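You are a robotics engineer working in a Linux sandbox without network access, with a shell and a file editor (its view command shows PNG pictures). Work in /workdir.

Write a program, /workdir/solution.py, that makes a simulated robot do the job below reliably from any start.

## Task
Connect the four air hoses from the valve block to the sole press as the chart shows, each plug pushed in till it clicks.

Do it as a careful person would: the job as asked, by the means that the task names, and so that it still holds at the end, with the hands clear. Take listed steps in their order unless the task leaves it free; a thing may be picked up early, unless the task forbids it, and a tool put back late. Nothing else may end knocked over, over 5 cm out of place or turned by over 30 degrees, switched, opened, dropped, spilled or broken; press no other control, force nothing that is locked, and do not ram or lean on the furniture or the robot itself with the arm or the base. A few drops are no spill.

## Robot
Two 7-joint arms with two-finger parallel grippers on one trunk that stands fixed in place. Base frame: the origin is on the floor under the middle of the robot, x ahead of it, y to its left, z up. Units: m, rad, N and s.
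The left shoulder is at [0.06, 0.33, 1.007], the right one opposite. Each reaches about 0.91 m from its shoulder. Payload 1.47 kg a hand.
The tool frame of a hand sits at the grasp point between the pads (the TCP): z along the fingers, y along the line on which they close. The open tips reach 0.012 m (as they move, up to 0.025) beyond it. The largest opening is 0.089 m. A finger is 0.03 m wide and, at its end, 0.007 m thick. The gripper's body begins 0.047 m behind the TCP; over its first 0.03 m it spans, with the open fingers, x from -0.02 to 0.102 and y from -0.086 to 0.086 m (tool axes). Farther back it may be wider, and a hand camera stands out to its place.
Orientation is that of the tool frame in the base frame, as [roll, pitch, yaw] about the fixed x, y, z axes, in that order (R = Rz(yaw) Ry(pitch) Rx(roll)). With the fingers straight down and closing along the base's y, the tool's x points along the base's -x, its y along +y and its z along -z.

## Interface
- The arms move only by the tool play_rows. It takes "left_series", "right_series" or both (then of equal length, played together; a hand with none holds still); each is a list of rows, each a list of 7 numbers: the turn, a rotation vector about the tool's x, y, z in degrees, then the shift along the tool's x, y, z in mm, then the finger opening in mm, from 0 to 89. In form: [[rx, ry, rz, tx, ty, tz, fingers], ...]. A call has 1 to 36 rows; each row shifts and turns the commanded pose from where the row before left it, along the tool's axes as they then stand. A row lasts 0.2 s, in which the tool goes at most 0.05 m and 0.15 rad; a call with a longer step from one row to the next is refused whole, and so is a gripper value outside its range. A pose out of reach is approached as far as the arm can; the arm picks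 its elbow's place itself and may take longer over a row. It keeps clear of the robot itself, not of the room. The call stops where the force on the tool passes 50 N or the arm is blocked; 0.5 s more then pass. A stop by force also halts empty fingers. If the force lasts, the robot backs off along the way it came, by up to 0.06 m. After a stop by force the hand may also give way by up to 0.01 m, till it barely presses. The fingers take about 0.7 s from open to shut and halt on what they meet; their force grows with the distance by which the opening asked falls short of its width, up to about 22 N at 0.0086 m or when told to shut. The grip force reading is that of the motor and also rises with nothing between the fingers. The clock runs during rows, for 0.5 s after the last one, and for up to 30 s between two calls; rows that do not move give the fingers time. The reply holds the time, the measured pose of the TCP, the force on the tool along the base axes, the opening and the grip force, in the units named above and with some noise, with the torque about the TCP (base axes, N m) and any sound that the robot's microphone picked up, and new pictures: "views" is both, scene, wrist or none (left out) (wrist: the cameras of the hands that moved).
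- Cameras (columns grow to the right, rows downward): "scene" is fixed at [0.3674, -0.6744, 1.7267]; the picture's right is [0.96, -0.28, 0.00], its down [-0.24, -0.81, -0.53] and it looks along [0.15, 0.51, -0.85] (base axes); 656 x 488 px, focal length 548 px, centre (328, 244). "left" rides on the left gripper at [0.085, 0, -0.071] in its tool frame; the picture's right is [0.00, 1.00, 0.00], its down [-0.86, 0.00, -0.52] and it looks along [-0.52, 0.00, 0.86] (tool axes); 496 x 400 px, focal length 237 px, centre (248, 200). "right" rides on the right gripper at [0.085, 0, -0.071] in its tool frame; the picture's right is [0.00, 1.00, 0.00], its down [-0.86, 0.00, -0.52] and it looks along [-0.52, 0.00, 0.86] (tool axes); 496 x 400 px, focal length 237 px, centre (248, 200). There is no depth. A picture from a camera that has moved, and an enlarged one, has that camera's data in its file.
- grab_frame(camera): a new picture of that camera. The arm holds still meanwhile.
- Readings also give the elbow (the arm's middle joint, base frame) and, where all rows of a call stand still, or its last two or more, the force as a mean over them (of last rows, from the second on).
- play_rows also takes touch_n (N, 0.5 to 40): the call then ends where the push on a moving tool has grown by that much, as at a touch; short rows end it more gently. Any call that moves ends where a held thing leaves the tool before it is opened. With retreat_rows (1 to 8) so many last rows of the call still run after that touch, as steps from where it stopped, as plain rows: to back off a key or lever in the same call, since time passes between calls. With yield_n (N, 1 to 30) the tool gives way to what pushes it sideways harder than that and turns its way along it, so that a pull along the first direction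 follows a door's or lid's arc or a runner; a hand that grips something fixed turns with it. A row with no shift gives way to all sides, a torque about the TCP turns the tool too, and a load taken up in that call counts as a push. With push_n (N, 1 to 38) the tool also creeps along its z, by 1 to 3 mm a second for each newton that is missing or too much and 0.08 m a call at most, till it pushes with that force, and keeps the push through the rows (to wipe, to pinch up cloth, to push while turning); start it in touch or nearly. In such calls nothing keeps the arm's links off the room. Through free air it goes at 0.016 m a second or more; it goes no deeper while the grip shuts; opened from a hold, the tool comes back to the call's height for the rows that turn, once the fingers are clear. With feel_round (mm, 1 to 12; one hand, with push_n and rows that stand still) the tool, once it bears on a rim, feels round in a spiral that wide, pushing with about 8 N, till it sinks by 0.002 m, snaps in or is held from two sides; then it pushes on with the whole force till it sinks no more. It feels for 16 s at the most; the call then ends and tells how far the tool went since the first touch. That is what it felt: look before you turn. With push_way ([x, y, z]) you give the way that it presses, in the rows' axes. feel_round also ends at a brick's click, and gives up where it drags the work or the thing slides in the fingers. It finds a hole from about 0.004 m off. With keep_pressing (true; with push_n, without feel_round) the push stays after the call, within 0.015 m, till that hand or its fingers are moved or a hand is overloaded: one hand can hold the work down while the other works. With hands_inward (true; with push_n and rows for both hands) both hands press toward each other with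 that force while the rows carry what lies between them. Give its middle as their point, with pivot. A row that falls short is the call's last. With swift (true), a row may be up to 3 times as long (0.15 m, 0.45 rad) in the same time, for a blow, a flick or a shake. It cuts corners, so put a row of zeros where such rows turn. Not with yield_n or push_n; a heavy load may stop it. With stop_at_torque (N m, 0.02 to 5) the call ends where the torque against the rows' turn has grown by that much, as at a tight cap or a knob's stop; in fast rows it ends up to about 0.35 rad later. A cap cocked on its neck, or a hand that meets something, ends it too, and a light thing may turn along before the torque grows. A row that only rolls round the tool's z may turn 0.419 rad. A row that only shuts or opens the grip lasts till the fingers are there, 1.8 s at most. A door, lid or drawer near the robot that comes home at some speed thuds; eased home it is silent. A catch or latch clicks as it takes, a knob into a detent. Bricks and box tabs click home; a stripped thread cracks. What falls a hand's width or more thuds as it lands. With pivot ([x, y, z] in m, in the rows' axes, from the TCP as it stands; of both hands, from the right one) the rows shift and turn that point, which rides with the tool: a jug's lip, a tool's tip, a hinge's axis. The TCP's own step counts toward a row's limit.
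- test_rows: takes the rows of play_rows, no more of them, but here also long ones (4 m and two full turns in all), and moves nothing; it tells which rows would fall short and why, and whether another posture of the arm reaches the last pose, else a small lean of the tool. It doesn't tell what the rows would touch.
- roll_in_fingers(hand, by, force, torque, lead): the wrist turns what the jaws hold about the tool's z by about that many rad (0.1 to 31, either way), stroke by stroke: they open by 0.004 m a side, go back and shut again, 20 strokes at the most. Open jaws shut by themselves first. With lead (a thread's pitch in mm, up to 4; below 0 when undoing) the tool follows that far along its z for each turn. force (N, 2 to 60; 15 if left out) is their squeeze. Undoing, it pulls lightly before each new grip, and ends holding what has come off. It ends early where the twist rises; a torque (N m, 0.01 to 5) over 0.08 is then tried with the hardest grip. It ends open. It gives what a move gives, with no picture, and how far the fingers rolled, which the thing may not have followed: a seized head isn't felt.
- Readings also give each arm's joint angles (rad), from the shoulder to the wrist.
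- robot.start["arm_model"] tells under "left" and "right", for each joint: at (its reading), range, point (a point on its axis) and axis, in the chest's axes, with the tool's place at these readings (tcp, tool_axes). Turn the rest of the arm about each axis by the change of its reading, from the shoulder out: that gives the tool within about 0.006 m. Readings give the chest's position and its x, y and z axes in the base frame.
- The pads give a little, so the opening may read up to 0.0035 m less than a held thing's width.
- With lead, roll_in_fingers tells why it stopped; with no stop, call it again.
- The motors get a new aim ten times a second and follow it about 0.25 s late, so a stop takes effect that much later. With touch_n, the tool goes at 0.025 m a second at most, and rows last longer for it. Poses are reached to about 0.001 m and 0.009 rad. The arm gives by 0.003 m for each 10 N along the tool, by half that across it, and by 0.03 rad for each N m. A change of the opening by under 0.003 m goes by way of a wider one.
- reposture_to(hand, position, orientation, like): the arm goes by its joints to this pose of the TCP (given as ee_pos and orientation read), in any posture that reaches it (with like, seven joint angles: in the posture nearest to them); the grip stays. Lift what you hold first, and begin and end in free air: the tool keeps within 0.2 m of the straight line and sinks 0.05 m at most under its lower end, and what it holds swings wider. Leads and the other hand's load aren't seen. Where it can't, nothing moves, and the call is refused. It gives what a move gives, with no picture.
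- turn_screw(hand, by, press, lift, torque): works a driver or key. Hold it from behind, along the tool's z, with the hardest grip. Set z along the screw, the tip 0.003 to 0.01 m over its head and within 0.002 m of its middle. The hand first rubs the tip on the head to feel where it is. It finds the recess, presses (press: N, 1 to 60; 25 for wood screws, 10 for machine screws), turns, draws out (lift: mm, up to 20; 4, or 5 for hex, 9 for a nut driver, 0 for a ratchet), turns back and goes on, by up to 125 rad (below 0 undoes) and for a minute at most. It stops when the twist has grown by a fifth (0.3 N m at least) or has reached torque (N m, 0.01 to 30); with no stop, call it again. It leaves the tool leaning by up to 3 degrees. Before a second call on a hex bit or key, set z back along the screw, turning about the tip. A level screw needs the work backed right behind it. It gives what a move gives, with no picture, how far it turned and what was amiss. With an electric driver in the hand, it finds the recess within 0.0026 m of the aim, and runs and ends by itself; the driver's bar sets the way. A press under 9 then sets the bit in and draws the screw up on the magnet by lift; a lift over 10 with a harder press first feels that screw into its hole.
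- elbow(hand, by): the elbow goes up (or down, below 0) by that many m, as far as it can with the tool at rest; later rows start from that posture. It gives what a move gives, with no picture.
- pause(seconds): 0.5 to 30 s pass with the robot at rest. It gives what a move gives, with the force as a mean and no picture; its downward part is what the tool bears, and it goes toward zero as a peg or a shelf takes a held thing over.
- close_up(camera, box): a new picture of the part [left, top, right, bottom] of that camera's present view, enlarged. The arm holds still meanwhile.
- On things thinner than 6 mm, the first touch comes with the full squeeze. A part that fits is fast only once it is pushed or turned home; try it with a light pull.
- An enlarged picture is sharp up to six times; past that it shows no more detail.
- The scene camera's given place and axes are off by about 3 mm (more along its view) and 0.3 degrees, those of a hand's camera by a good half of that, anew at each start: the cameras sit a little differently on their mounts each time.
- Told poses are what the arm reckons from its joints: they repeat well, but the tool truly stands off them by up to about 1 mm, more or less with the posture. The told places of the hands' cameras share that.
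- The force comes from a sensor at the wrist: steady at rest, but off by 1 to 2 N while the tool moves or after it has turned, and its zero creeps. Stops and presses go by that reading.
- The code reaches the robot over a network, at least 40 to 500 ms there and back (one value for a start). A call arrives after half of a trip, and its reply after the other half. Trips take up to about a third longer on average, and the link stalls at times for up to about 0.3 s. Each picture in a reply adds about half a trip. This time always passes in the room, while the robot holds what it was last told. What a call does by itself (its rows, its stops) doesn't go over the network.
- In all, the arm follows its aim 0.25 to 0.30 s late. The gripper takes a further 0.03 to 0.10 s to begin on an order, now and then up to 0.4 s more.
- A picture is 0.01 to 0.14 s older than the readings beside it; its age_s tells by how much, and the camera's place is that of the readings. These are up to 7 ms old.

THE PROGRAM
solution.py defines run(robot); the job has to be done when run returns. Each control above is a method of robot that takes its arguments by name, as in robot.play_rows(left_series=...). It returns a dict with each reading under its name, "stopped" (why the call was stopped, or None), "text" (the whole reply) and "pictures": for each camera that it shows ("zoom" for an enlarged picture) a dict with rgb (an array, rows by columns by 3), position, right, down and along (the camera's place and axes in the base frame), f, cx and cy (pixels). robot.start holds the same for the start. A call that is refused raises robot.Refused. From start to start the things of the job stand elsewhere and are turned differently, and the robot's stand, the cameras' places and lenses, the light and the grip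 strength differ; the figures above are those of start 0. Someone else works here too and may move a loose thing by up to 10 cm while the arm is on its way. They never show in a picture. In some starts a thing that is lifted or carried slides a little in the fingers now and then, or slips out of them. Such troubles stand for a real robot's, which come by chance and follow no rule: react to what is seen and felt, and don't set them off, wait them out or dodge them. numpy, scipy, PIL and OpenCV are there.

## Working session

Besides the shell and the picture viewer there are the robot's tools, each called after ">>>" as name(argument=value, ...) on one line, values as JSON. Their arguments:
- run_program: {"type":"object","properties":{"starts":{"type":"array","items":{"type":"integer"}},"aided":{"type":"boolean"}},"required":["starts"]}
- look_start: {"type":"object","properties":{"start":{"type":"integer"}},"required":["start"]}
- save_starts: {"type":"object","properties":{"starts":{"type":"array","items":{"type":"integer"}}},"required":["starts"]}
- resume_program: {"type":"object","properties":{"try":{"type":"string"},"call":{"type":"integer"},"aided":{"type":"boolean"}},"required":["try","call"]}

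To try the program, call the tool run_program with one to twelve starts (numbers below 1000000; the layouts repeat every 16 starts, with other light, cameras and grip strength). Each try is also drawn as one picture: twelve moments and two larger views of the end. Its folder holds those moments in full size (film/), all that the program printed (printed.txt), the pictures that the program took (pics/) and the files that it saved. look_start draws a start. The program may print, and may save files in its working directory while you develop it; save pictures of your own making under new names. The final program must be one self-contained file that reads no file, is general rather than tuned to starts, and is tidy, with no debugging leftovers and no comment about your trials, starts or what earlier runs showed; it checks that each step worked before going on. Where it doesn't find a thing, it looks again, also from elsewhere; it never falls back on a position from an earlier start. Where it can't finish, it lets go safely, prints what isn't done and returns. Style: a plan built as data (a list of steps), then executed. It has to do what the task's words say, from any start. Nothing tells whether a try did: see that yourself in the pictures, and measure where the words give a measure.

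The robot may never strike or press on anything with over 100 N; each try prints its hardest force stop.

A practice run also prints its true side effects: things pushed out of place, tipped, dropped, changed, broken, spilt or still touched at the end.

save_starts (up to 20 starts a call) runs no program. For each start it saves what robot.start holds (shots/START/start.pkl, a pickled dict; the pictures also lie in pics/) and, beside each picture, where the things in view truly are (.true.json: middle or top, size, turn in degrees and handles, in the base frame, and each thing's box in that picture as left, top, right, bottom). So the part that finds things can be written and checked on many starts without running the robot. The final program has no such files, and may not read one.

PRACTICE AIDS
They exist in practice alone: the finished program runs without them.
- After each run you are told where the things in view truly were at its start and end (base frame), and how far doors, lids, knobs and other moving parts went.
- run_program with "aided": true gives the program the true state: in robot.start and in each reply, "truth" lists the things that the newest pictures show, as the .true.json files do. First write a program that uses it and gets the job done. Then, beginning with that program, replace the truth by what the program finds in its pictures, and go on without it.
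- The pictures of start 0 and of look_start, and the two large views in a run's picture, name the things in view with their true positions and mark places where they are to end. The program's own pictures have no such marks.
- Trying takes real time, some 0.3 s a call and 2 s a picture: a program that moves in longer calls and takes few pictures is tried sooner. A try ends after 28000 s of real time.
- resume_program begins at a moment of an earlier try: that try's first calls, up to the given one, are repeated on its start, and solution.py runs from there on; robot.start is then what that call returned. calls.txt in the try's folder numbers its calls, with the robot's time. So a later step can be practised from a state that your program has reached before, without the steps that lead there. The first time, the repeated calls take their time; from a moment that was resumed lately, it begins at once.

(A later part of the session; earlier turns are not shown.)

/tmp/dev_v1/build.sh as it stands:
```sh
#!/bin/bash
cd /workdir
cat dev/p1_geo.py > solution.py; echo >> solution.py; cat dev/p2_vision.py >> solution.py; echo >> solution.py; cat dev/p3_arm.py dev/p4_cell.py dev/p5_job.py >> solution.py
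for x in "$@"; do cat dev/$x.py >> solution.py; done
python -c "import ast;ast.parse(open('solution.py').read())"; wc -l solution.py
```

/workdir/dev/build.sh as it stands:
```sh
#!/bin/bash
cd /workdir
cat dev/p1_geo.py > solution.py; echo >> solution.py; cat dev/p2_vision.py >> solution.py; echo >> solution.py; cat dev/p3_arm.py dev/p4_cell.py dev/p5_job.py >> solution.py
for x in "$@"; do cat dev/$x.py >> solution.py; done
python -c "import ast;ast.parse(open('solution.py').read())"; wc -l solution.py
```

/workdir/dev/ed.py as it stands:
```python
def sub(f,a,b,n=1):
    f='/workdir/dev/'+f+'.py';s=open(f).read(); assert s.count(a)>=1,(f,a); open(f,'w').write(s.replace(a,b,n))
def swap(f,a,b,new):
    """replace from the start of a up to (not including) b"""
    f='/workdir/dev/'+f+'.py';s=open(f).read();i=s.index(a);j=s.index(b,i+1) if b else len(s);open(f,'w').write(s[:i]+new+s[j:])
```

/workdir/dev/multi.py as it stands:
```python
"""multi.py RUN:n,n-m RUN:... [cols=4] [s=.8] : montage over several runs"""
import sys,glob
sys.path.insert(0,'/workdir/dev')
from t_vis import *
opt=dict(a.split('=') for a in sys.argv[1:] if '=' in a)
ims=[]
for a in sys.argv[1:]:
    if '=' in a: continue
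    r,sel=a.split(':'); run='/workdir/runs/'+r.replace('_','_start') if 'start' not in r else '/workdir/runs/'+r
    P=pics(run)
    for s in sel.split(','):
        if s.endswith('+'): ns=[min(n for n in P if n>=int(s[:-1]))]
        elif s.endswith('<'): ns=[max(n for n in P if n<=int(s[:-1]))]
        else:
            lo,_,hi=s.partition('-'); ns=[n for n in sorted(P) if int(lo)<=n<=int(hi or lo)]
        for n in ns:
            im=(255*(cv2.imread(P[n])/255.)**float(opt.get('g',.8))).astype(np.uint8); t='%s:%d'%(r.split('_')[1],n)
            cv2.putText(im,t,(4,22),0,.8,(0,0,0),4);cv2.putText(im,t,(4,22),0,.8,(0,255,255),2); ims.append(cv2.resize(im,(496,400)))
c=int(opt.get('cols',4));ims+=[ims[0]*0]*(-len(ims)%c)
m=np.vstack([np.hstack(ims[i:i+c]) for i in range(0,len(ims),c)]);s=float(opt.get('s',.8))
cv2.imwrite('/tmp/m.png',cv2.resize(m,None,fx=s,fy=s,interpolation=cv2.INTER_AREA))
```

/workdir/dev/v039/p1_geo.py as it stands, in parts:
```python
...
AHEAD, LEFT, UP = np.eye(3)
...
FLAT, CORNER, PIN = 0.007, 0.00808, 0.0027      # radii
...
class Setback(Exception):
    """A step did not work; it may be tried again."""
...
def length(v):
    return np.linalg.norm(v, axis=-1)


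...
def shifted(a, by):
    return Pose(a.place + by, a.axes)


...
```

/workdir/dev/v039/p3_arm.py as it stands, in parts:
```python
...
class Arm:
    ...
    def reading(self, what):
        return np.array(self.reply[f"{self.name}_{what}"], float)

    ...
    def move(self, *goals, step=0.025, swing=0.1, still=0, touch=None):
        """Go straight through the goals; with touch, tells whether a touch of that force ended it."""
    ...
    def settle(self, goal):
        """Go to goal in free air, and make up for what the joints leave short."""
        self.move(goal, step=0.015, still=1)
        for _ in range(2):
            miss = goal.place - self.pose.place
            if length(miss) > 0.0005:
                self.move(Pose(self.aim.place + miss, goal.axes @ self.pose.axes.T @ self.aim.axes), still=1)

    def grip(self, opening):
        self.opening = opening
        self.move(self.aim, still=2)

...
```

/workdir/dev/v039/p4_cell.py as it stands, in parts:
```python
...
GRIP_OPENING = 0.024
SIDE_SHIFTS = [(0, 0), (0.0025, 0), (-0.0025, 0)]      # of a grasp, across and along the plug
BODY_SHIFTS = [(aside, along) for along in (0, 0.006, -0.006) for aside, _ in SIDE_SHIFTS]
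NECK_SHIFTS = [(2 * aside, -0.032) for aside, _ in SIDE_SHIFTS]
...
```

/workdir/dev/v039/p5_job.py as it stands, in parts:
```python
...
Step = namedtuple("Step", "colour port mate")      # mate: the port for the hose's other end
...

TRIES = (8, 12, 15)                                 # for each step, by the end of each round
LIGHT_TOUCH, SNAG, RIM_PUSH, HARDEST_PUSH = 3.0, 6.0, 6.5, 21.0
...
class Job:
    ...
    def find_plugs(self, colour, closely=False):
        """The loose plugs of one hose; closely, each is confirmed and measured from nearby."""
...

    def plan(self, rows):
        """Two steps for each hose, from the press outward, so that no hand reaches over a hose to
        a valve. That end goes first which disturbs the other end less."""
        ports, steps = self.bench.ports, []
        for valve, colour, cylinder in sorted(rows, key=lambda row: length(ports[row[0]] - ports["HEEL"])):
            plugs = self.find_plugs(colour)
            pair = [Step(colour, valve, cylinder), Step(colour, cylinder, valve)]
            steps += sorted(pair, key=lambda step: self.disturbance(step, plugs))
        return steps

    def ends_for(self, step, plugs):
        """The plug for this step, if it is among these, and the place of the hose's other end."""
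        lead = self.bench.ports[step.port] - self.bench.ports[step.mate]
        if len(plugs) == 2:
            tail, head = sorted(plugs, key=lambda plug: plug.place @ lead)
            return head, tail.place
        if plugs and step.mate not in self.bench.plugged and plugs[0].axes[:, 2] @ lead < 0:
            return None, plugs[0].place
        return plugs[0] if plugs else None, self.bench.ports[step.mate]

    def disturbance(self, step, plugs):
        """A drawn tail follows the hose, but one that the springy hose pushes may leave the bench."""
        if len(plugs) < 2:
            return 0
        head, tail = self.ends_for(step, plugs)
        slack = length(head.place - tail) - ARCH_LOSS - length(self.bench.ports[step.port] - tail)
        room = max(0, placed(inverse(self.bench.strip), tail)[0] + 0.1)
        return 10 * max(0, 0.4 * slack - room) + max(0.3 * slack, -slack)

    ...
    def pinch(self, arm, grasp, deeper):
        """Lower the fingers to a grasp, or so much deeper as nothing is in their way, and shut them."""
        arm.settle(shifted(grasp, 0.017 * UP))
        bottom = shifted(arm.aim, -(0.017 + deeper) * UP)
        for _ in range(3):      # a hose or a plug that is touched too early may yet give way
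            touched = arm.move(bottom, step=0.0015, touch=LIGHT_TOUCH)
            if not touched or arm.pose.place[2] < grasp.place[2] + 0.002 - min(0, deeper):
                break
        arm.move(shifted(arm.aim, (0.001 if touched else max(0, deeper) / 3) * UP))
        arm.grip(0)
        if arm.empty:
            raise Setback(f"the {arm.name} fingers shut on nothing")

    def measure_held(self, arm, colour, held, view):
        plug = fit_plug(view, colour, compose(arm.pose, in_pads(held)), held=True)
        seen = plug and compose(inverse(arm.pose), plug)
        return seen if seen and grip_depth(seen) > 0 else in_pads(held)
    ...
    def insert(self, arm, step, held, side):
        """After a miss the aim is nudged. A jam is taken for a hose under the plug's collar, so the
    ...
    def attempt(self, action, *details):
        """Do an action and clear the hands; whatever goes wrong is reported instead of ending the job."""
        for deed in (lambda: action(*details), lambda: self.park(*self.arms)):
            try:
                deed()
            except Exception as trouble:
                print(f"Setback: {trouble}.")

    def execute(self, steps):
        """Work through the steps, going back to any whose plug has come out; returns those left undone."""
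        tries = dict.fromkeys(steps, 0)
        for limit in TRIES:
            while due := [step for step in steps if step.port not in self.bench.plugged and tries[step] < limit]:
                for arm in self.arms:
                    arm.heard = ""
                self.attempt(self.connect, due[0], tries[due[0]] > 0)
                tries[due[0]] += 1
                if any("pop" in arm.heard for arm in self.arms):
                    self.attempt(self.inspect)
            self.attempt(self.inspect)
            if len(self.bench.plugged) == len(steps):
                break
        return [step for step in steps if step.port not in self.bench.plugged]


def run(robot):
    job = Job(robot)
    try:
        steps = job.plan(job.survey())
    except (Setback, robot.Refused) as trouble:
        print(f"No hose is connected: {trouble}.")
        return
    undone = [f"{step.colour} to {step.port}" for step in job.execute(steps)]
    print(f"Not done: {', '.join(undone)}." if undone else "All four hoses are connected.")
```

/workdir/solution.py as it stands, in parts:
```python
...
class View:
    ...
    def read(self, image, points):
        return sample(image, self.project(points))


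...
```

View /tmp/m.png

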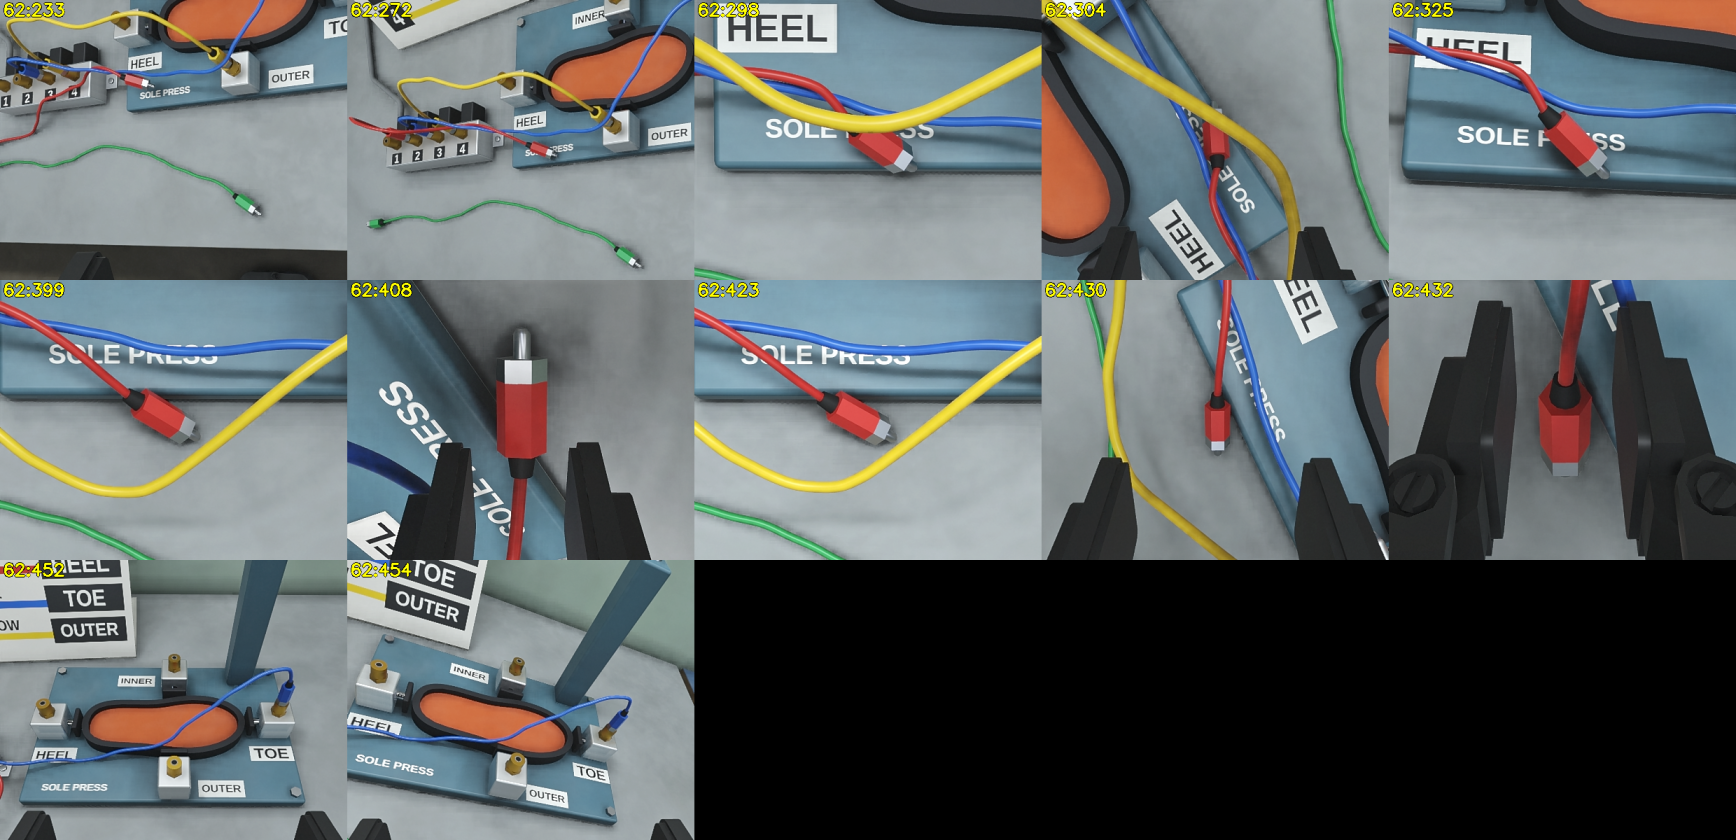

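```bash
cd /workdir; awk '/^#199/,/^#291/' runs/040_start63/trace.txt | grep -v "supports\|aim-pose\|rests\|removals\|lay_\|plug_in\|best_r\|find_pl" | sed 's/the force on the tool changed.*/TOUCH/' | cut -c1-125;  python dev/multi.py 040_63:209,211,232,234,253,255,277,279 cols=4 s=.7
```

```text
#199 t=380 STEP ('blue', '3', 'TOE')
  #202 t=384 measure_plug blue -> P([0.4987 0.0818 0.7515] z=[-0.384  0.923  0.023] room 0.010)
  #209 t=395 measure_plug blue -> P([0.4996 0.0827 0.752 ] z=[-0.383  0.923  0.022] room 0.010)
  #211 t=397 measure_plug blue -> P([0.4996 0.0818 0.7494] z=[-0.381  0.924 -0.019] room 0.010)
   #216 grip left 0 [0.4988 0.0821 0.7734] w 0.0124 28.0 q [ 0.5   0.42  0.02  2.09 -0.02  0.64  2.49]
   #219 grip left 0.024 [0.4987 0.0824 0.7854] w 0.0239 0.0 q [ 0.5   0.39  0.02  2.11 -0.01  0.65  2.48]
#222 t=426 STEP ('blue', '3', 'TOE')
  #225 t=429 measure_plug blue -> P([0.4984 0.0824 0.7516] z=[-0.387  0.922  0.027] room 0.011)
  #232 t=438 measure_plug blue -> P([0.4992 0.0825 0.7499] z=[-0.388  0.922  0.018] room 0.010)
  #234 t=440 measure_plug blue -> P([0.4994 0.0822 0.7485] z=[-0.385  0.923 -0.01 ] room 0.011)
Setback: stopped in row 2 (right hand): the held thing left the tool; the commanded pose is now the measured one.
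   #240 grip right 0.024 [0.5128 0.0534 0.7728] w 0.0239 0.2 q [ 0.68  0.65  0.02  1.71  0.02  0.77 -1.28]
#243 t=465 STEP ('blue', '3', 'TOE')
  #246 t=468 measure_plug blue -> P([0.5104 0.0911 0.7513] z=[-0.309  0.951  0.029] room 0.010)
  #253 t=477 measure_plug blue -> P([0.5115 0.0917 0.75  ] z=[-0.306  0.952  0.028] room 0.009)
  #255 t=479 measure_plug blue -> P([0.5119 0.091  0.7482] z=[-0.303  0.953 -0.007] room 0.009)
   #261 grip right 0 [0.512  0.0916 0.7719] w 0.0149 27.9 q [ 0.73  0.73  0.02  1.58  0.02  0.82 -1.14]
   #264 grip right 0.024 [0.5106 0.0907 0.7785] w 0.0239 0.1 q [ 0.75  0.72  0.    1.58 -0.    0.84 -1.12]
#267 t=506 STEP ('blue', '3', 'TOE')
  #270 t=510 measure_plug blue -> P([0.5108 0.0913 0.7512] z=[-0.289  0.957  0.023] room 0.010)
  #277 t=520 measure_plug blue -> P([0.5126 0.0918 0.7493] z=[-0.289  0.957 -0.   ] room 0.009)
  #279 t=522 measure_plug blue -> P([0.5125 0.092  0.7484] z=[-0.288  0.958 -0.004] room 0.009)
   #285 grip right 0 [0.5215 0.0623 0.7696] w 0.0081 27.9 q [ 0.72  0.71 -0.    1.61 -0.04  0.84  2.02]
   #288 grip right 0.024 [0.4545 0.048  0.7695] w 0.0236 0.1 q [ 0.79  0.54 -0.02  1.9  -0.03  0.71  2.21]
#291 t=562 STEP ('blue', '3', 'TOE')
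```

View /tmp/m.png

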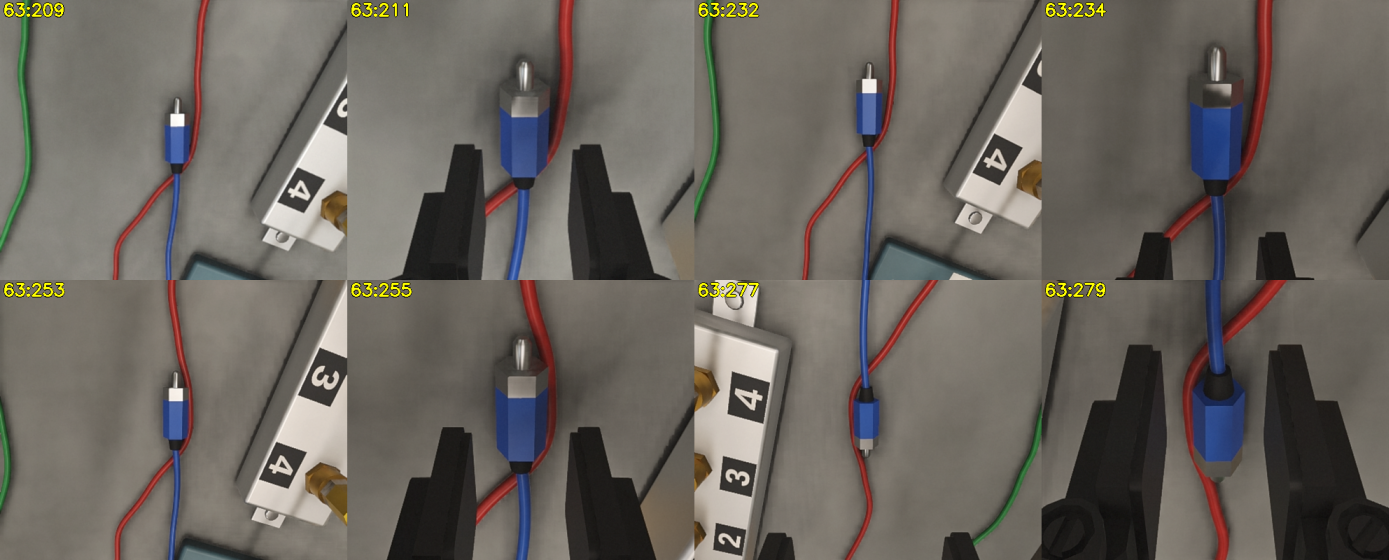

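```bash
cd /workdir; python - <<'E'
import sys
sys.path.insert(0,'dev')
from ed import *
sub('p4_cell','for along in (0, 0.006, -0.006) for','for along in (0, 0.006, -0.006, 0.014) for')
sub('p5_job','''TRIES = (8, 12, 15)                                 # for each step, by the end of each round''',
'''TRIES = (9, 15, 21, 27)                             # for each step, by the end of each round''')
swap('p5_job','    def plan(self, rows):','    def ends_for','''    def plan(self, rows):
        """Two steps for each hose, from the press outward, so that no hand reaches over a hose to a valve."""
        rows = sorted(rows, key=lambda row: length(self.bench.ports[row[0]] - self.bench.ports["HEEL"]))
        return [step for valve, colour, cylinder in rows
                for step in (Step(colour, valve, cylinder), Step(colour, cylinder, valve))]

    def order_ends(self, steps, colour):
        """Put that end of a hose first in the plan which, as it lies now, disturbs the other end less."""
        plugs, first = self.find_plugs(colour), [step.colour for step in steps].index(colour)
        steps[first:first + 2] = sorted(steps[first:first + 2], key=lambda step: self.disturbance(step, plugs))

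''')
sub('p5_job','''        if len(plugs) < 2:
            return 0
        head, tail = self.ends_for(step, plugs)
''','''        head, tail = self.ends_for(step, plugs)
        if len(plugs) < 2:
            return 0 if head else 1
''')
sub('p5_job','''        arm.settle(shifted(grasp, 0.017 * UP))
''','''        if arm.move(shifted(grasp, 0.017 * UP), touch=2 * SNAG):
            raise Setback(f"something is in the way of the {arm.name} hand")
        arm.settle(arm.aim)
''')
sub('p5_job','''        arm.grip(0)
        if arm.empty:
''','''        arm.grip(0)
        if deeper < 0 and arm.reading("grip_width") < FLAT + CORNER:      # only its top is between the pads
            arm.grip(GRIP_OPENING)
            arm.move(shifted(arm.aim, -0.002 * UP), step=0.001, touch=LIGHT_TOUCH)
            arm.grip(0)
        if arm.empty:
''')
swap('p5_job','    def execute(self, steps):','def run(robot)','''    def execute(self, steps):
        """Work through the steps, going back to any whose plug has come out; returns those left undone."""
        tries, begun = dict.fromkeys(steps, 0), set()
        for limit in TRIES:
            while due := [step for step in steps if step.port not in self.bench.plugged and tries[step] < limit]:
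                if due[0].colour not in begun:
                    begun.add(due[0].colour)
                    self.attempt(self.order_ends, steps, due[0].colour)
                    continue
                for arm in self.arms:
                    arm.heard = ""
                self.attempt(self.connect, due[0], tries[due[0]] > 0)
                tries[due[0]] += 1
                if any("pop" in arm.heard for arm in self.arms):
                    self.attempt(self.inspect)
            self.attempt(self.inspect)
            if len(self.bench.plugged) == len(steps):
                break
        return [step for step in steps if step.port not in self.bench.plugged]


''')
E
bash dev/build.sh hook; sed -n 80,471p dev/p2_vision.py
```

```text
1727 solution.py

def grey_gains(rgb):
    """The channel gains that take a camera's colour cast off the grey things that it sees."""
    pixels = rgb.reshape(-1, 3)[::5].astype(float)
    gains = np.ones(3)
    for tolerance in (0.25, 0.12):
        even = pixels * gains
        grey = (np.ptp(even, axis=1) < tolerance * even.max(1)) & (np.abs(even.max(1) - 155) < 85)
        if grey.any():
            gains = 1 / np.median(pixels[grey] / pixels[grey].mean(1, keepdims=True), axis=0)
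    return gains


def finger_corner(bright, near, side):
    """By how many pixels an open finger's back looks ragged, and the pixel of its tip's outer corner."""
    first, fine = near + (-side * 30, -14), 8
    rows, columns = np.mgrid[:44 * fine, :60 * fine] / fine
    patch = sample(bright, first + np.dstack([side * columns, rows]))
    patch -= np.percentile(patch, 8)
    behind = cv2.dilate(patch, np.ones((6 * fine + 1,) * 2))
    finger = max(blobs(patch < np.maximum(25, 0.4 * behind)), key=len)
    outer = np.zeros(len(patch))
    np.maximum.at(outer, finger[:, 1], finger[:, 0])
    top = np.argmax(np.bincount(finger[:, 1]) > 6 * fine)
    flank = np.arange(top + 3 * fine, min(top + 17 * fine, len(patch)))
    if top == 0 or len(flank) < 8 * fine:
        return np.inf, near
    low, corner, high = np.percentile(outer[flank] - FINGER_SLANT * (flank - top), (20, 50, 80))
    return (high - low) / fine, first + np.array([side * corner, top]) / fine


def mount_offset(views):
    """How far a hand's camera sits from its told place, judged by the open fingertips, or None."""
    view, pictures = views[0], [view.bright for view in views]
    corners = []
    for side in (-1, 1):
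        tip = OPEN_TIPS_MIDDLE + (side * OPEN_TIPS_SPAN / 2, 0, 0)
        ragged, corner = best_first(finger_corner(bright, view.centre + view.focal * tip[:2] / tip[2], side)
                                    for bright in pictures + [np.max(pictures, axis=0)])[0]
        if ragged > 0.8:
            return None
        corners.append(corner)
    span, skew = corners[1] - corners[0]
    middle = np.r_[np.mean(corners, axis=0) - view.centre, view.focal] * OPEN_TIPS_SPAN / span
    return OPEN_TIPS_MIDDLE - middle if abs(skew) < 2.5 else None


# ---------------------------------------------------------------- finding the fixtures

def spot_fixture(view, fixture, bench):
    """The rough pose of a fixture from the pattern of its brass sockets, or None."""
    pattern = np.array(list(fixture["ports"].values()))
    level = bench + pattern[0, 2] - SOCKET_HEIGHT / 2
    spots = []
    for blob in blobs(cv2.morphologyEx(view.mask("brass"), cv2.MORPH_CLOSE, np.ones((2, 2))), 6):
        spot = view.on_level(blob.mean(0), level)
        if 0.009 < (np.ptp(blob, axis=0).max() + 1) * view.grain(spot) < 0.045:
            spots.append(spot)
    best, least = None, 0.008
    span = pattern[-1] - pattern[0]
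    for first, last in itertools.permutations(spots, 2):
        yaw = wrap(heading(last - first) - heading(span))
        if abs(length(last - first) - length(span)) > 0.015 or abs(yaw) > np.pi / 3:
            continue
        axes = turn(yaw * UP)
        pose = Pose((first + last - axes @ (pattern[0] + pattern[-1])) / 2, axes)
        miss = length(placed(pose, pattern)[:, None] - spots).min(1).max()
        if miss < least:
            best, least = Pose(np.r_[pose.place[:2], bench], axes), miss
    return best


def socket_mouth(view, near, reach):
    """The pixel of the socket's hole nearest to a point, and how clearly it shows (up to 1)."""
    cell = 0.0005
    half = int((reach + 0.01) / cell)
    rows, columns = np.mgrid[-half:half + 1, -half:half + 1] * cell
    grid = near + np.dstack([rows, columns, 0 * rows])
    brass = view.read(view.tint("brass"), grid)
    brass /= np.maximum(cv2.dilate(brass, np.ones((15, 15))), 30)
    radius = np.hypot(*np.mgrid[-18:19, -18:19]) * cell
    face, hole = (radius > 0.005) & (radius < 0.008), radius < 0.003
    inside = cv2.filter2D(brass, -1, hole / hole.sum())
    angle = np.arctan2(*np.mgrid[-18:19, -18:19])
    sectors = [face & (np.cos(angle - k * np.pi / 3) > 0.8) for k in range(6)]
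    around = np.array([cv2.filter2D(brass, -1, sector / sector.sum()) for sector in sectors])
    score = cv2.GaussianBlur((around.min(0) + around.mean(0)) / 2 - inside, (0, 0), 1)
    best = np.unravel_index(score.argmax(), score.shape)
    return view.project(grid[best]), score[best]


def measure_fixture(view, fixture, rough):
    """The pose of a fixture, with the bench's height, from the holes of its sockets, or None."""
    pattern = np.array(list(fixture["ports"].values()))
    mouths = [socket_mouth(view, port, 0.018) for port in placed(rough, pattern)]
    seen = [score > 0.3 for _, score in mouths]
    if sum(seen) < 3:
        return None
    pixels = np.array([pixel for pixel, _ in mouths])[seen]

    def pose(x):
        return Pose(rough.place + x[:3], turn(x[3] * UP) @ rough.axes)

    fit = least_squares(lambda x: (view.project(placed(pose(x), pattern[seen])) - pixels).ravel(),
                        np.zeros(4))
    return pose(fit.x) if np.abs(fit.fun).max() * view.grain(rough.place) < 0.0015 else None


# ---------------------------------------------------------------- reading the chart

def print_pattern(ink):
    """Lettering cut to its outline and scaled, so that two can be compared by a dot product."""
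    left, top, width, height = cv2.boundingRect(ink.astype(np.uint8))
    if width < 3 or height < 3:
        return np.zeros(32 * 96)
    cut = ink[top:top + height, left:left + width].astype(np.float32)
    cut = cv2.GaussianBlur(cut, (0, 0), height / 12, borderType=cv2.BORDER_CONSTANT)
    cut = cv2.resize(cut, (96, 32), interpolation=cv2.INTER_AREA).ravel()
    return unit(cut - cut.mean())


def read_labels(cells, words):
    """Which of the words stands in each black cell, or None where that isn't plain."""
    seen, known = [], []
    for cell in cells:
        dark = cell < np.mean(np.percentile(cell, (5, 95)))
        parts = blobs(dark, 50)
        if not parts:
            return None
        box = np.zeros(cell.shape, np.uint8)
        cv2.fillConvexPoly(box, cv2.convexHull(max(parts, key=len).astype(np.int32)), 1)
        seen.append(print_pattern(cv2.erode(box, np.ones((7, 7)), borderValue=0) & ~dark))
    for word in words:
        sheet = np.zeros((120, 500), np.uint8)
        cv2.putText(sheet, word, (20, 95), cv2.FONT_HERSHEY_SIMPLEX, 3, 1, 11)
        known.append(print_pattern(sheet))
    likeness = np.array(seen) @ np.array(known).T
    ranked = sorted((sum(likeness[row, k] for row, k in enumerate(order)), order)
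                    for order in itertools.permutations(range(len(words))))
    (second, _), (best, order) = ranked[-2:]
    plain = min(likeness[row, k] for row, k in enumerate(order)) > 0.5 and best > second + 0.2
    return [words[k] for k in order] if plain else None


def read_chart(view):
    """The chart's rows, one for each valve in turn, as (valve, hose colour, cylinder), or None."""
    bars = []
    for colour in COLOURS:
        lines = []
        for blob in blobs(view.mask(colour), 80):
            short, long = sorted(cv2.minAreaRect(blob.astype(np.float32))[1])
            if 7 * short < long < 40 * short and len(blob) > 0.7 * (short + 1) * (long + 1):
                middle = blob.mean(0)
                along = np.linalg.svd(blob - middle, full_matrices=False)[2][0]
                along *= np.sign((view.ray(middle - along) - view.ray(middle + along)) @ LEFT)
                lines.append((len(blob), colour, [middle - along * long / 2, middle + along * long / 2]))
        if not lines:
            return None
        bars.append(max(lines, key=lambda line: line[0])[1:])
    across = bars[0][1][1] - bars[0][1][0]
    bars.sort(key=lambda bar: bar[1][0] @ (-across[1], across[0]))
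    ends = np.float32([end for _, pair in bars for end in pair])
    square = np.float32([(x, 50 + 80 * row) for row in range(4) for x in (110, 430)])
    warp = cv2.findHomography(ends, square)[0]
    if warp is None or length(cv2.perspectiveTransform(ends[None], warp)[0] - square).max() > 10:
        return None
    rows = np.split(cv2.warpPerspective(view.bright, warp, (660, 320), borderValue=255), 4)
    cylinders = read_labels([row[:, 430:635] for row in rows], list(SOLE_PRESS["ports"]))
    return cylinders and list(zip(VALVE_BLOCK["ports"], [colour for colour, _ in bars], cylinders))


# ---------------------------------------------------------------- finding plugs

def spot_plugs(view, colour, level):
    """Rough poses of the plugs of one colour, taken to lie flat with their axis at that level."""
    mask = view.mask(colour)
    fine = cv2.resize(mask.astype(np.float32), None, fx=2, fy=2, interpolation=cv2.INTER_CUBIC) > 0.5
    pixels = np.dstack(np.meshgrid(np.arange(view.size[0]), np.arange(view.size[1])))
    grain = cv2.resize(np.minimum(view.grain(view.on_level(pixels, level)), 0.004), None, fx=2, fy=2)
    thickness = cv2.distanceTransform(fine.astype(np.uint8), cv2.DIST_L2, 5) * grain / 2
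    angles = np.radians(np.arange(0, 360, 4))
    along = np.array([toward(angle) for angle in angles])
    across = np.cross(UP, along)
    plugs = []
    for core in blobs(thickness > 0.0047, 3):
        centre = view.on_level((core.mean(0) - 0.5) / 2, level)
        if np.ptp(core, axis=0).max() * view.grain(centre) / 2 > 0.032:
            continue

        def mean(image, stations, sides):
            s, t = np.array(list(itertools.product(stations, sides))).T / 1000
            return view.read(image, centre + along[:, None] * s[:, None] + across[:, None] * t[:, None]).mean(1)

        light = mean(view.bright, (-6, 0, 6), (0,)).mean()
        body = mean(mask, (-10, -6, 6, 10), (-6, 0, 6))
        clear = 1 - mean(mask, (-8, 0, 8), (-12, -10, 10, 12))
        collar = 1 - mean(mask, (18, 21, 24, 27), (-2, 0, 2))
        boot = mean(view.bright < 0.5 * light, (-18, -16, -14), (-2, 0, 2))
        hose = np.max([mean(mask, (-23, -26, -29, -32), (side,)) * (1 - abs(side) / 10)
                       for side in range(-3, 4)], axis=0)
        score = 2 * body + clear + collar + boot + hose
        best = score.argmax()
        if body[best] > 0.7 and clear[best] > 0.5 and hose[best] + boot[best] > 0.6:
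            plugs.append((score[best], Pose(centre, axes_from(along[best], UP))))
    return [plug for _, plug in sorted(plugs, key=lambda pair: -pair[0])]


def is_new(plug, known):
    return all(length(plug.place - other.place) > 0.03 for other in known)


def lies_alike(plug, other, within):
    return length(plug.place - other.place) < within and plug.axes[:, 2] @ other.axes[:, 2] > 0.85


def room_beside(view, plug, colours):
    """How far from a plug's axis the nearest hose of these colours lies, where the fingers go."""
    sides = np.arange(-0.03, 0.0305, 0.001)
    grid = [[(HOSE_RADIUS - FLAT, side, station) for side in sides] for station in (-0.002, 0.003, 0.008)]
    points = placed(Pose(plug.place, axes_from(plug.axes[:, 2], UP)), grid)
    return min([np.abs(sides)[view.read(view.mask(colour), points).mean(0) > 0.3].min(initial=1)
                for colour in colours], default=1)


def trace_hose(views, colour, level):
    """Points in space on a hose: those that have its colour in all the views."""
    masks = []
    for view in views:
        broad = cv2.morphologyEx(view.mask(colour), cv2.MORPH_OPEN, np.ones((25, 25)))
        thin = view.mask(colour) > cv2.dilate(broad, np.ones((15, 15)))
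        masks.append(cv2.GaussianBlur(thin.astype(np.float32), (0, 0), 1.5))
    pixels = np.argwhere((masks[0] > 0.5) & (masks[0] > 0.9 * cv2.dilate(masks[0], np.ones((3, 3)))))[:, ::-1]
    if not len(pixels):
        return np.zeros((0, 3))
    pixels = pixels[::1 + len(pixels) // 1500]
    points = np.array([views[0].on_level(pixels, level + rise) for rise in np.arange(-0.03, 0.22, 0.001)])
    agreement = np.prod([view.read(mask, points) * view.shows(points)
                         for view, mask in zip(views[1:], masks[1:])], axis=0)
    plateau = agreement > 0.9 * agreement.max(0)
    lowest, highest = plateau.argmax(0), len(points) - 1 - plateau[::-1].argmax(0)
    sure = (agreement.max(0) > 0.3) & (highest - lowest < 35)
    return points[(lowest + highest) // 2, np.arange(len(pixels))][sure]


def hose_handles(points, anchor):
    """Poses on the plain and level parts of a traced hose, each after its run from the anchor."""
    points = np.r_[[anchor], points]
    apart = length(points[:, None] - points)
    run = dijkstra(apart * (1 + np.minimum(apart, 0.1) / 0.3), indices=0)
    for k in np.unique(run // 0.012, return_index=True)[1]:
        near = apart[k] < 0.015
        spread = points[near] - points[near].mean(0)
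        along = unit((run[near] - run[near].mean()) @ spread)
        plain = near.sum() > 10 and np.ptp(spread @ along) > 0.02 and length(np.cross(spread, along)).mean() < 0.002
        if plain and abs(along[2]) < 0.7 and run[k] > 0.18:
            yield run[k], Pose(points[near].mean(0), axes_from(along * (1, 1, 0), UP))


# ---------------------------------------------------------------- fitting shapes to edges

Edges = namedtuple("Edges", "points along inner tinted")


def edge(first, last, inner=None, count=7):
    """Points on a straight edge; with inner, the colour lies on that point's side of it."""
    first, last = np.asarray(first, float), np.asarray(last, float)
    points = first + np.linspace(0.12, 0.88, count)[:, None] * (last - first)
    return Edges(points, np.tile(unit(last - first), (count, 1)),
                 np.tile(first if inner is None else inner, (count, 1)), np.full(count, inner is not None))


def join(edges):
    return Edges(*(np.concatenate(part) for part in zip(*edges)))


def plug_outline(eye, held=False):
    """The edges of a plug that show from eye, in its own axes; fingers shade a held one's sides."""
    faces = np.array([toward(k * np.pi / 3) for k in range(6)])
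    facing = faces @ eye >= min(FLAT, max(faces @ eye))
    edges = []
    for k in range(6):
        before, after = (CORNER * toward((k + side) * np.pi / 3) for side in (-0.5, 0.5))
        if facing[k]:
            for station in (BODY, -BODY):
                edges.append(edge(before + station * UP, after + station * UP, FLAT * faces[k]))
            edges.append(edge(before + COLLAR * UP, after + COLLAR * UP, count=5))
        if facing[k] and facing[(k + 1) % 6]:
            edges.append(edge(after - BODY * UP, after + BODY * UP))
            edges.append(edge(after + BODY * UP, after + COLLAR * UP, count=5))
        elif (facing[k] or facing[(k + 1) % 6]) and not held:
            edges.append(edge(after - BODY * UP, after + BODY * UP, np.zeros(3), 14))
    if held:
        for side in (-PIN, PIN):
            rim = side * unit(np.cross(UP, eye))
            edges.append(edge(rim + (COLLAR + 0.002) * UP, rim + (TIP - 0.002) * UP))
    return join(edges)


def socket_outline(eye):
    """The edges of a socket's brass that show from eye, from the middle of its top."""
    facing = heading(eye)
    edges = []
    for side in (-1, 1):
        rim = SOCKET_RADIUS * toward(facing + side * np.arccos(min(1, SOCKET_RADIUS / length(eye[:2]))))
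        edges.append(edge(rim, rim - 0.013 * UP, -0.006 * UP, 16))
    far = facing + np.pi if eye[2] > 0 else facing
    arcs = [(SOCKET_RADIUS, far + np.linspace(-1.3, 1.3, 24), lambda point: point - 0.002 * UP)]
    if unit(eye)[2] > 0.15:
        arcs.append((RING_RADIUS, np.linspace(0, 2 * np.pi, 24, endpoint=False), lambda point: 2 * point))
    for radius, angles, inner in arcs:
        points = radius * np.array([toward(angle) for angle in angles])
        edges.append(Edges(points, unit(np.cross(UP, points)), inner(points), np.full(len(points), True)))
    return join(edges)


def trace_edges(view, colour, pose, edges, reach):
    """Search across each edge point: its pixel, the edge's normal, and how sure it is (0 to 1)."""
    pixels = view.project(placed(pose, edges.points))
    along = unit(view.project(placed(pose, edges.points + 1e-4 * edges.along)) - pixels)
    normal = along[:, ::-1] * (1, -1)
    inward = np.sum((view.project(placed(pose, edges.inner)) - pixels) * normal, axis=1) > 0
    normal[inward] *= -1
    span = max(3.0, reach / view.grain(pose.place))
    offsets = np.arange(-np.ceil(span) - 4, np.ceil(span) + 4.1, 0.5)
    lines = pixels[:, None] + offsets[:, None] * normal[:, None]
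    rgb = np.mean([sample(view.rgb, lines + k * along[:, None]) for k in range(-3, 4)], axis=0)
    rgb = cv2.blur(rgb, (3, 1))
    hue, saturation, bright = np.moveaxis(cv2.cvtColor(rgb, cv2.COLOR_RGB2HSV), 2, 0)
    off = np.abs((hue - TINTS[colour][0] + 180) % 360 - 180)
    tint = saturation * bright / (bright + 25) * np.clip((40 - off) / 20, 0, 1)
    slope = length(rgb[:, 6:-10] - rgb[:, 10:-6])
    contrast = slope / (bright[:, 8:-8] + 25)
    ends = (tint[:, 16:] < 0.6 * tint[:, :-16]) & (tint[:, :-16] > 0.1)
    sure = np.clip(contrast / 0.08 - 0.3, 0, 1) * np.where(edges.tinted[:, None] & ~ends, 0.2, 1)
    sure *= (slope >= np.roll(slope, 1, 1)) & (slope > np.roll(slope, -1, 1))
    sure[:, [0, -1]] = 0
    offsets = offsets[8:-8]
    best = np.argmax(sure * np.sqrt(contrast) * np.exp(-(offsets / span) ** 2), axis=1)
    index = np.arange(len(best))
    low, top, high = (slope[index, best + k] for k in (-1, 0, 1))
    shift = offsets[best] + 0.25 * np.clip((high - low) / np.maximum(2 * top - low - high, 1e-9), -1, 1)
    return pixels + shift[:, None] * normal, normal, sure[index, best] * view.shows(placed(pose, edges.points), 5)


def fit_shape(views, colour, outline, guess, doubt, reaches):
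    """Fit a shape's pose to its edges in the views.

    doubt is how far guess may be off along and about its own axes. Returns the pose and the
    share of the outline that the last view bears out.
    """
    doubt, x = np.asarray(doubt), np.zeros(6)

    def pose(x):
        return compose(guess, Pose(x[:3] * doubt[:3], turn(x[3:] * doubt[3:])))

    def misses(x, view, edges, pixels, normal, _):
        return np.sum((view.project(placed(pose(x), edges.points)) - pixels) * normal, axis=1)

    for reach in reaches:
        traces = []
        for view in views:
            edges = outline(placed(inverse(pose(x)), view.eye))
            pixels, normal, sure = trace_edges(view, colour, pose(x), edges, reach)
            traces.append((view, edges, pixels, normal, sure * (edges.tinted | (reach < 0.002))))
        used = np.concatenate([trace[-1] for trace in traces])
        slack = max(0.6, 0.15 * reach / views[-1].grain(guess.place))
        for _ in range(5):
            miss, *moved = (np.concatenate([misses(x + step, *trace) for trace in traces])
                            for step in 1e-3 * np.eye(7, 6, -1))
            slopes = (np.array(moved) - miss) * 1e3
            weighted = slopes * used / (1 + (miss / slack) ** 2)
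            x = x - np.linalg.solve(weighted @ slopes.T + np.eye(6), weighted @ miss + x)
    borne_out = traces[-1][-1] * np.exp(-(misses(x, *traces[-1]) / 1.5) ** 2)
    return pose(x), 0.6 * borne_out[edges.tinted].mean() + 0.4 * borne_out.mean()


def fit_plug(view, colour, guess, held=False):
    """The exact pose of a plug near guess, however it has rolled, tipped or slid, or None."""
    doubt = (0.004, 0.0015, 0.004, 0.05, 0.2, 0.2) if held else (0.02, 0.008, 0.008, 0.2, 0.2, 0.2)
    best, most = None, 0
    for slide, tip, roll in itertools.product((0, 0.007, -0.007), (0, 0.5, -0.5), (0, 0.35, -0.35)):
        start = compose(guess, Pose(slide * UP, turn(tip * LEFT) @ turn(roll * UP)))
        plug, support = fit_shape([view], colour, lambda eye: plug_outline(eye, held), start, doubt,
                                  (0.005, 0.003, 0.0015, 0.0008))
        support -= held * min(0.15, 30 * length(plug.place - guess.place))
        merit = support - 0.5 * (1 - plug.axes[:, 2] @ guess.axes[:, 2])
        if support > 0.6 and merit > most:
            best, most = plug, merit
        if most > 0.82:
            break
    return best
```

```bash
cd /workdir && bash dev/build.sh hook && wc -l solution.py && python -c "import ast;ast.parse(open('solution.py').read())" && diff -r dev/v039 dev 2>/dev/null | head -200
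```

```text
1727 solution.py
1727 solution.py
Only in dev: brief.sh
Only in dev: build.sh
Only in dev: check.sh
Only in dev: e1.py
Only in dev: e2.py
Only in dev: e9.py
Only in dev: ed.py
Only in dev: geo.py
Only in dev: hook.py
Only in dev: layouts.py
Only in dev: mkres.py
Only in dev: mont.py
Only in dev: multi.py
diff -r dev/v039/p4_cell.py dev/p4_cell.py
10c10
< BODY_SHIFTS = [(aside, along) for along in (0, 0.006, -0.006) for aside, _ in SIDE_SHIFTS]
---
> BODY_SHIFTS = [(aside, along) for along in (0, 0.006, -0.006, 0.014) for aside, _ in SIDE_SHIFTS]
diff -r dev/v039/p5_job.py dev/p5_job.py
9c9
< TRIES = (8, 12, 15)                                 # for each step, by the end of each round
---
> TRIES = (9, 15, 21, 27)                             # for each step, by the end of each round
228,235c228,236
<         """Two steps for each hose, from the press outward, so that no hand reaches over a hose to
<         a valve. That end goes first which disturbs the other end less."""
<         ports, steps = self.bench.ports, []
<         for valve, colour, cylinder in sorted(rows, key=lambda row: length(ports[row[0]] - ports["HEEL"])):
<             plugs = self.find_plugs(colour)
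<             pair = [Step(colour, valve, cylinder), Step(colour, cylinder, valve)]
<             steps += sorted(pair, key=lambda step: self.disturbance(step, plugs))
<         return steps
---
>         """Two steps for each hose, from the press outward, so that no hand reaches over a hose to a valve."""
>         rows = sorted(rows, key=lambda row: length(self.bench.ports[row[0]] - self.bench.ports["HEEL"]))
>         return [step for valve, colour, cylinder in rows
>                 for step in (Step(colour, valve, cylinder), Step(colour, cylinder, valve))]
> 
>     def order_ends(self, steps, colour):
>         """Put that end of a hose first in the plan which, as it lies now, disturbs the other end less."""
>         plugs, first = self.find_plugs(colour), [step.colour for step in steps].index(colour)
>         steps[first:first + 2] = sorted(steps[first:first + 2], key=lambda step: self.disturbance(step, plugs))
249,250d249
<         if len(plugs) < 2:
<             return 0
251a251,252
>         if len(plugs) < 2:
>             return 0 if head else 1
281c282,284
<         arm.settle(shifted(grasp, 0.017 * UP))
---
>         if arm.move(shifted(grasp, 0.017 * UP), touch=2 * SNAG):
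>             raise Setback(f"something is in the way of the {arm.name} hand")
>         arm.settle(arm.aim)
288a292,295
>         if deeper < 0 and arm.reading("grip_width") < FLAT + CORNER:      # only its top is between the pads
>             arm.grip(GRIP_OPENING)
>             arm.move(shifted(arm.aim, -0.002 * UP), step=0.001, touch=LIGHT_TOUCH)
>             arm.grip(0)
525c532
<         tries = dict.fromkeys(steps, 0)
---
>         tries, begun = dict.fromkeys(steps, 0), set()
527a535,538
>                 if due[0].colour not in begun:
>                     begun.add(due[0].colour)
>                     self.attempt(self.order_ends, steps, due[0].colour)
>                     continue
Only in dev: res.py
Only in dev: s0.py
Only in dev: show.py
Only in dev: state.py
Only in dev: t_arch.py
Only in dev: t_case.py
Only in dev: t_draw.py
Only in dev: t_fing.py
Only in dev: t_fit.py
Only in dev: t_held.py
Only in dev: t_insp.py
Only in dev: t_insp2.py
Only in dev: t_plan.py
Only in dev: t_shift.py
Only in dev: t_sock.py
Only in dev: t_two.py
Only in dev: t_vis.py
Only in dev: v017
Only in dev: v025
Only in dev: v032
Only in dev: v039
Only in dev: x1.py
Only in dev: x2.py
Only in dev: x3.py
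Only in dev: x_lib.py
```

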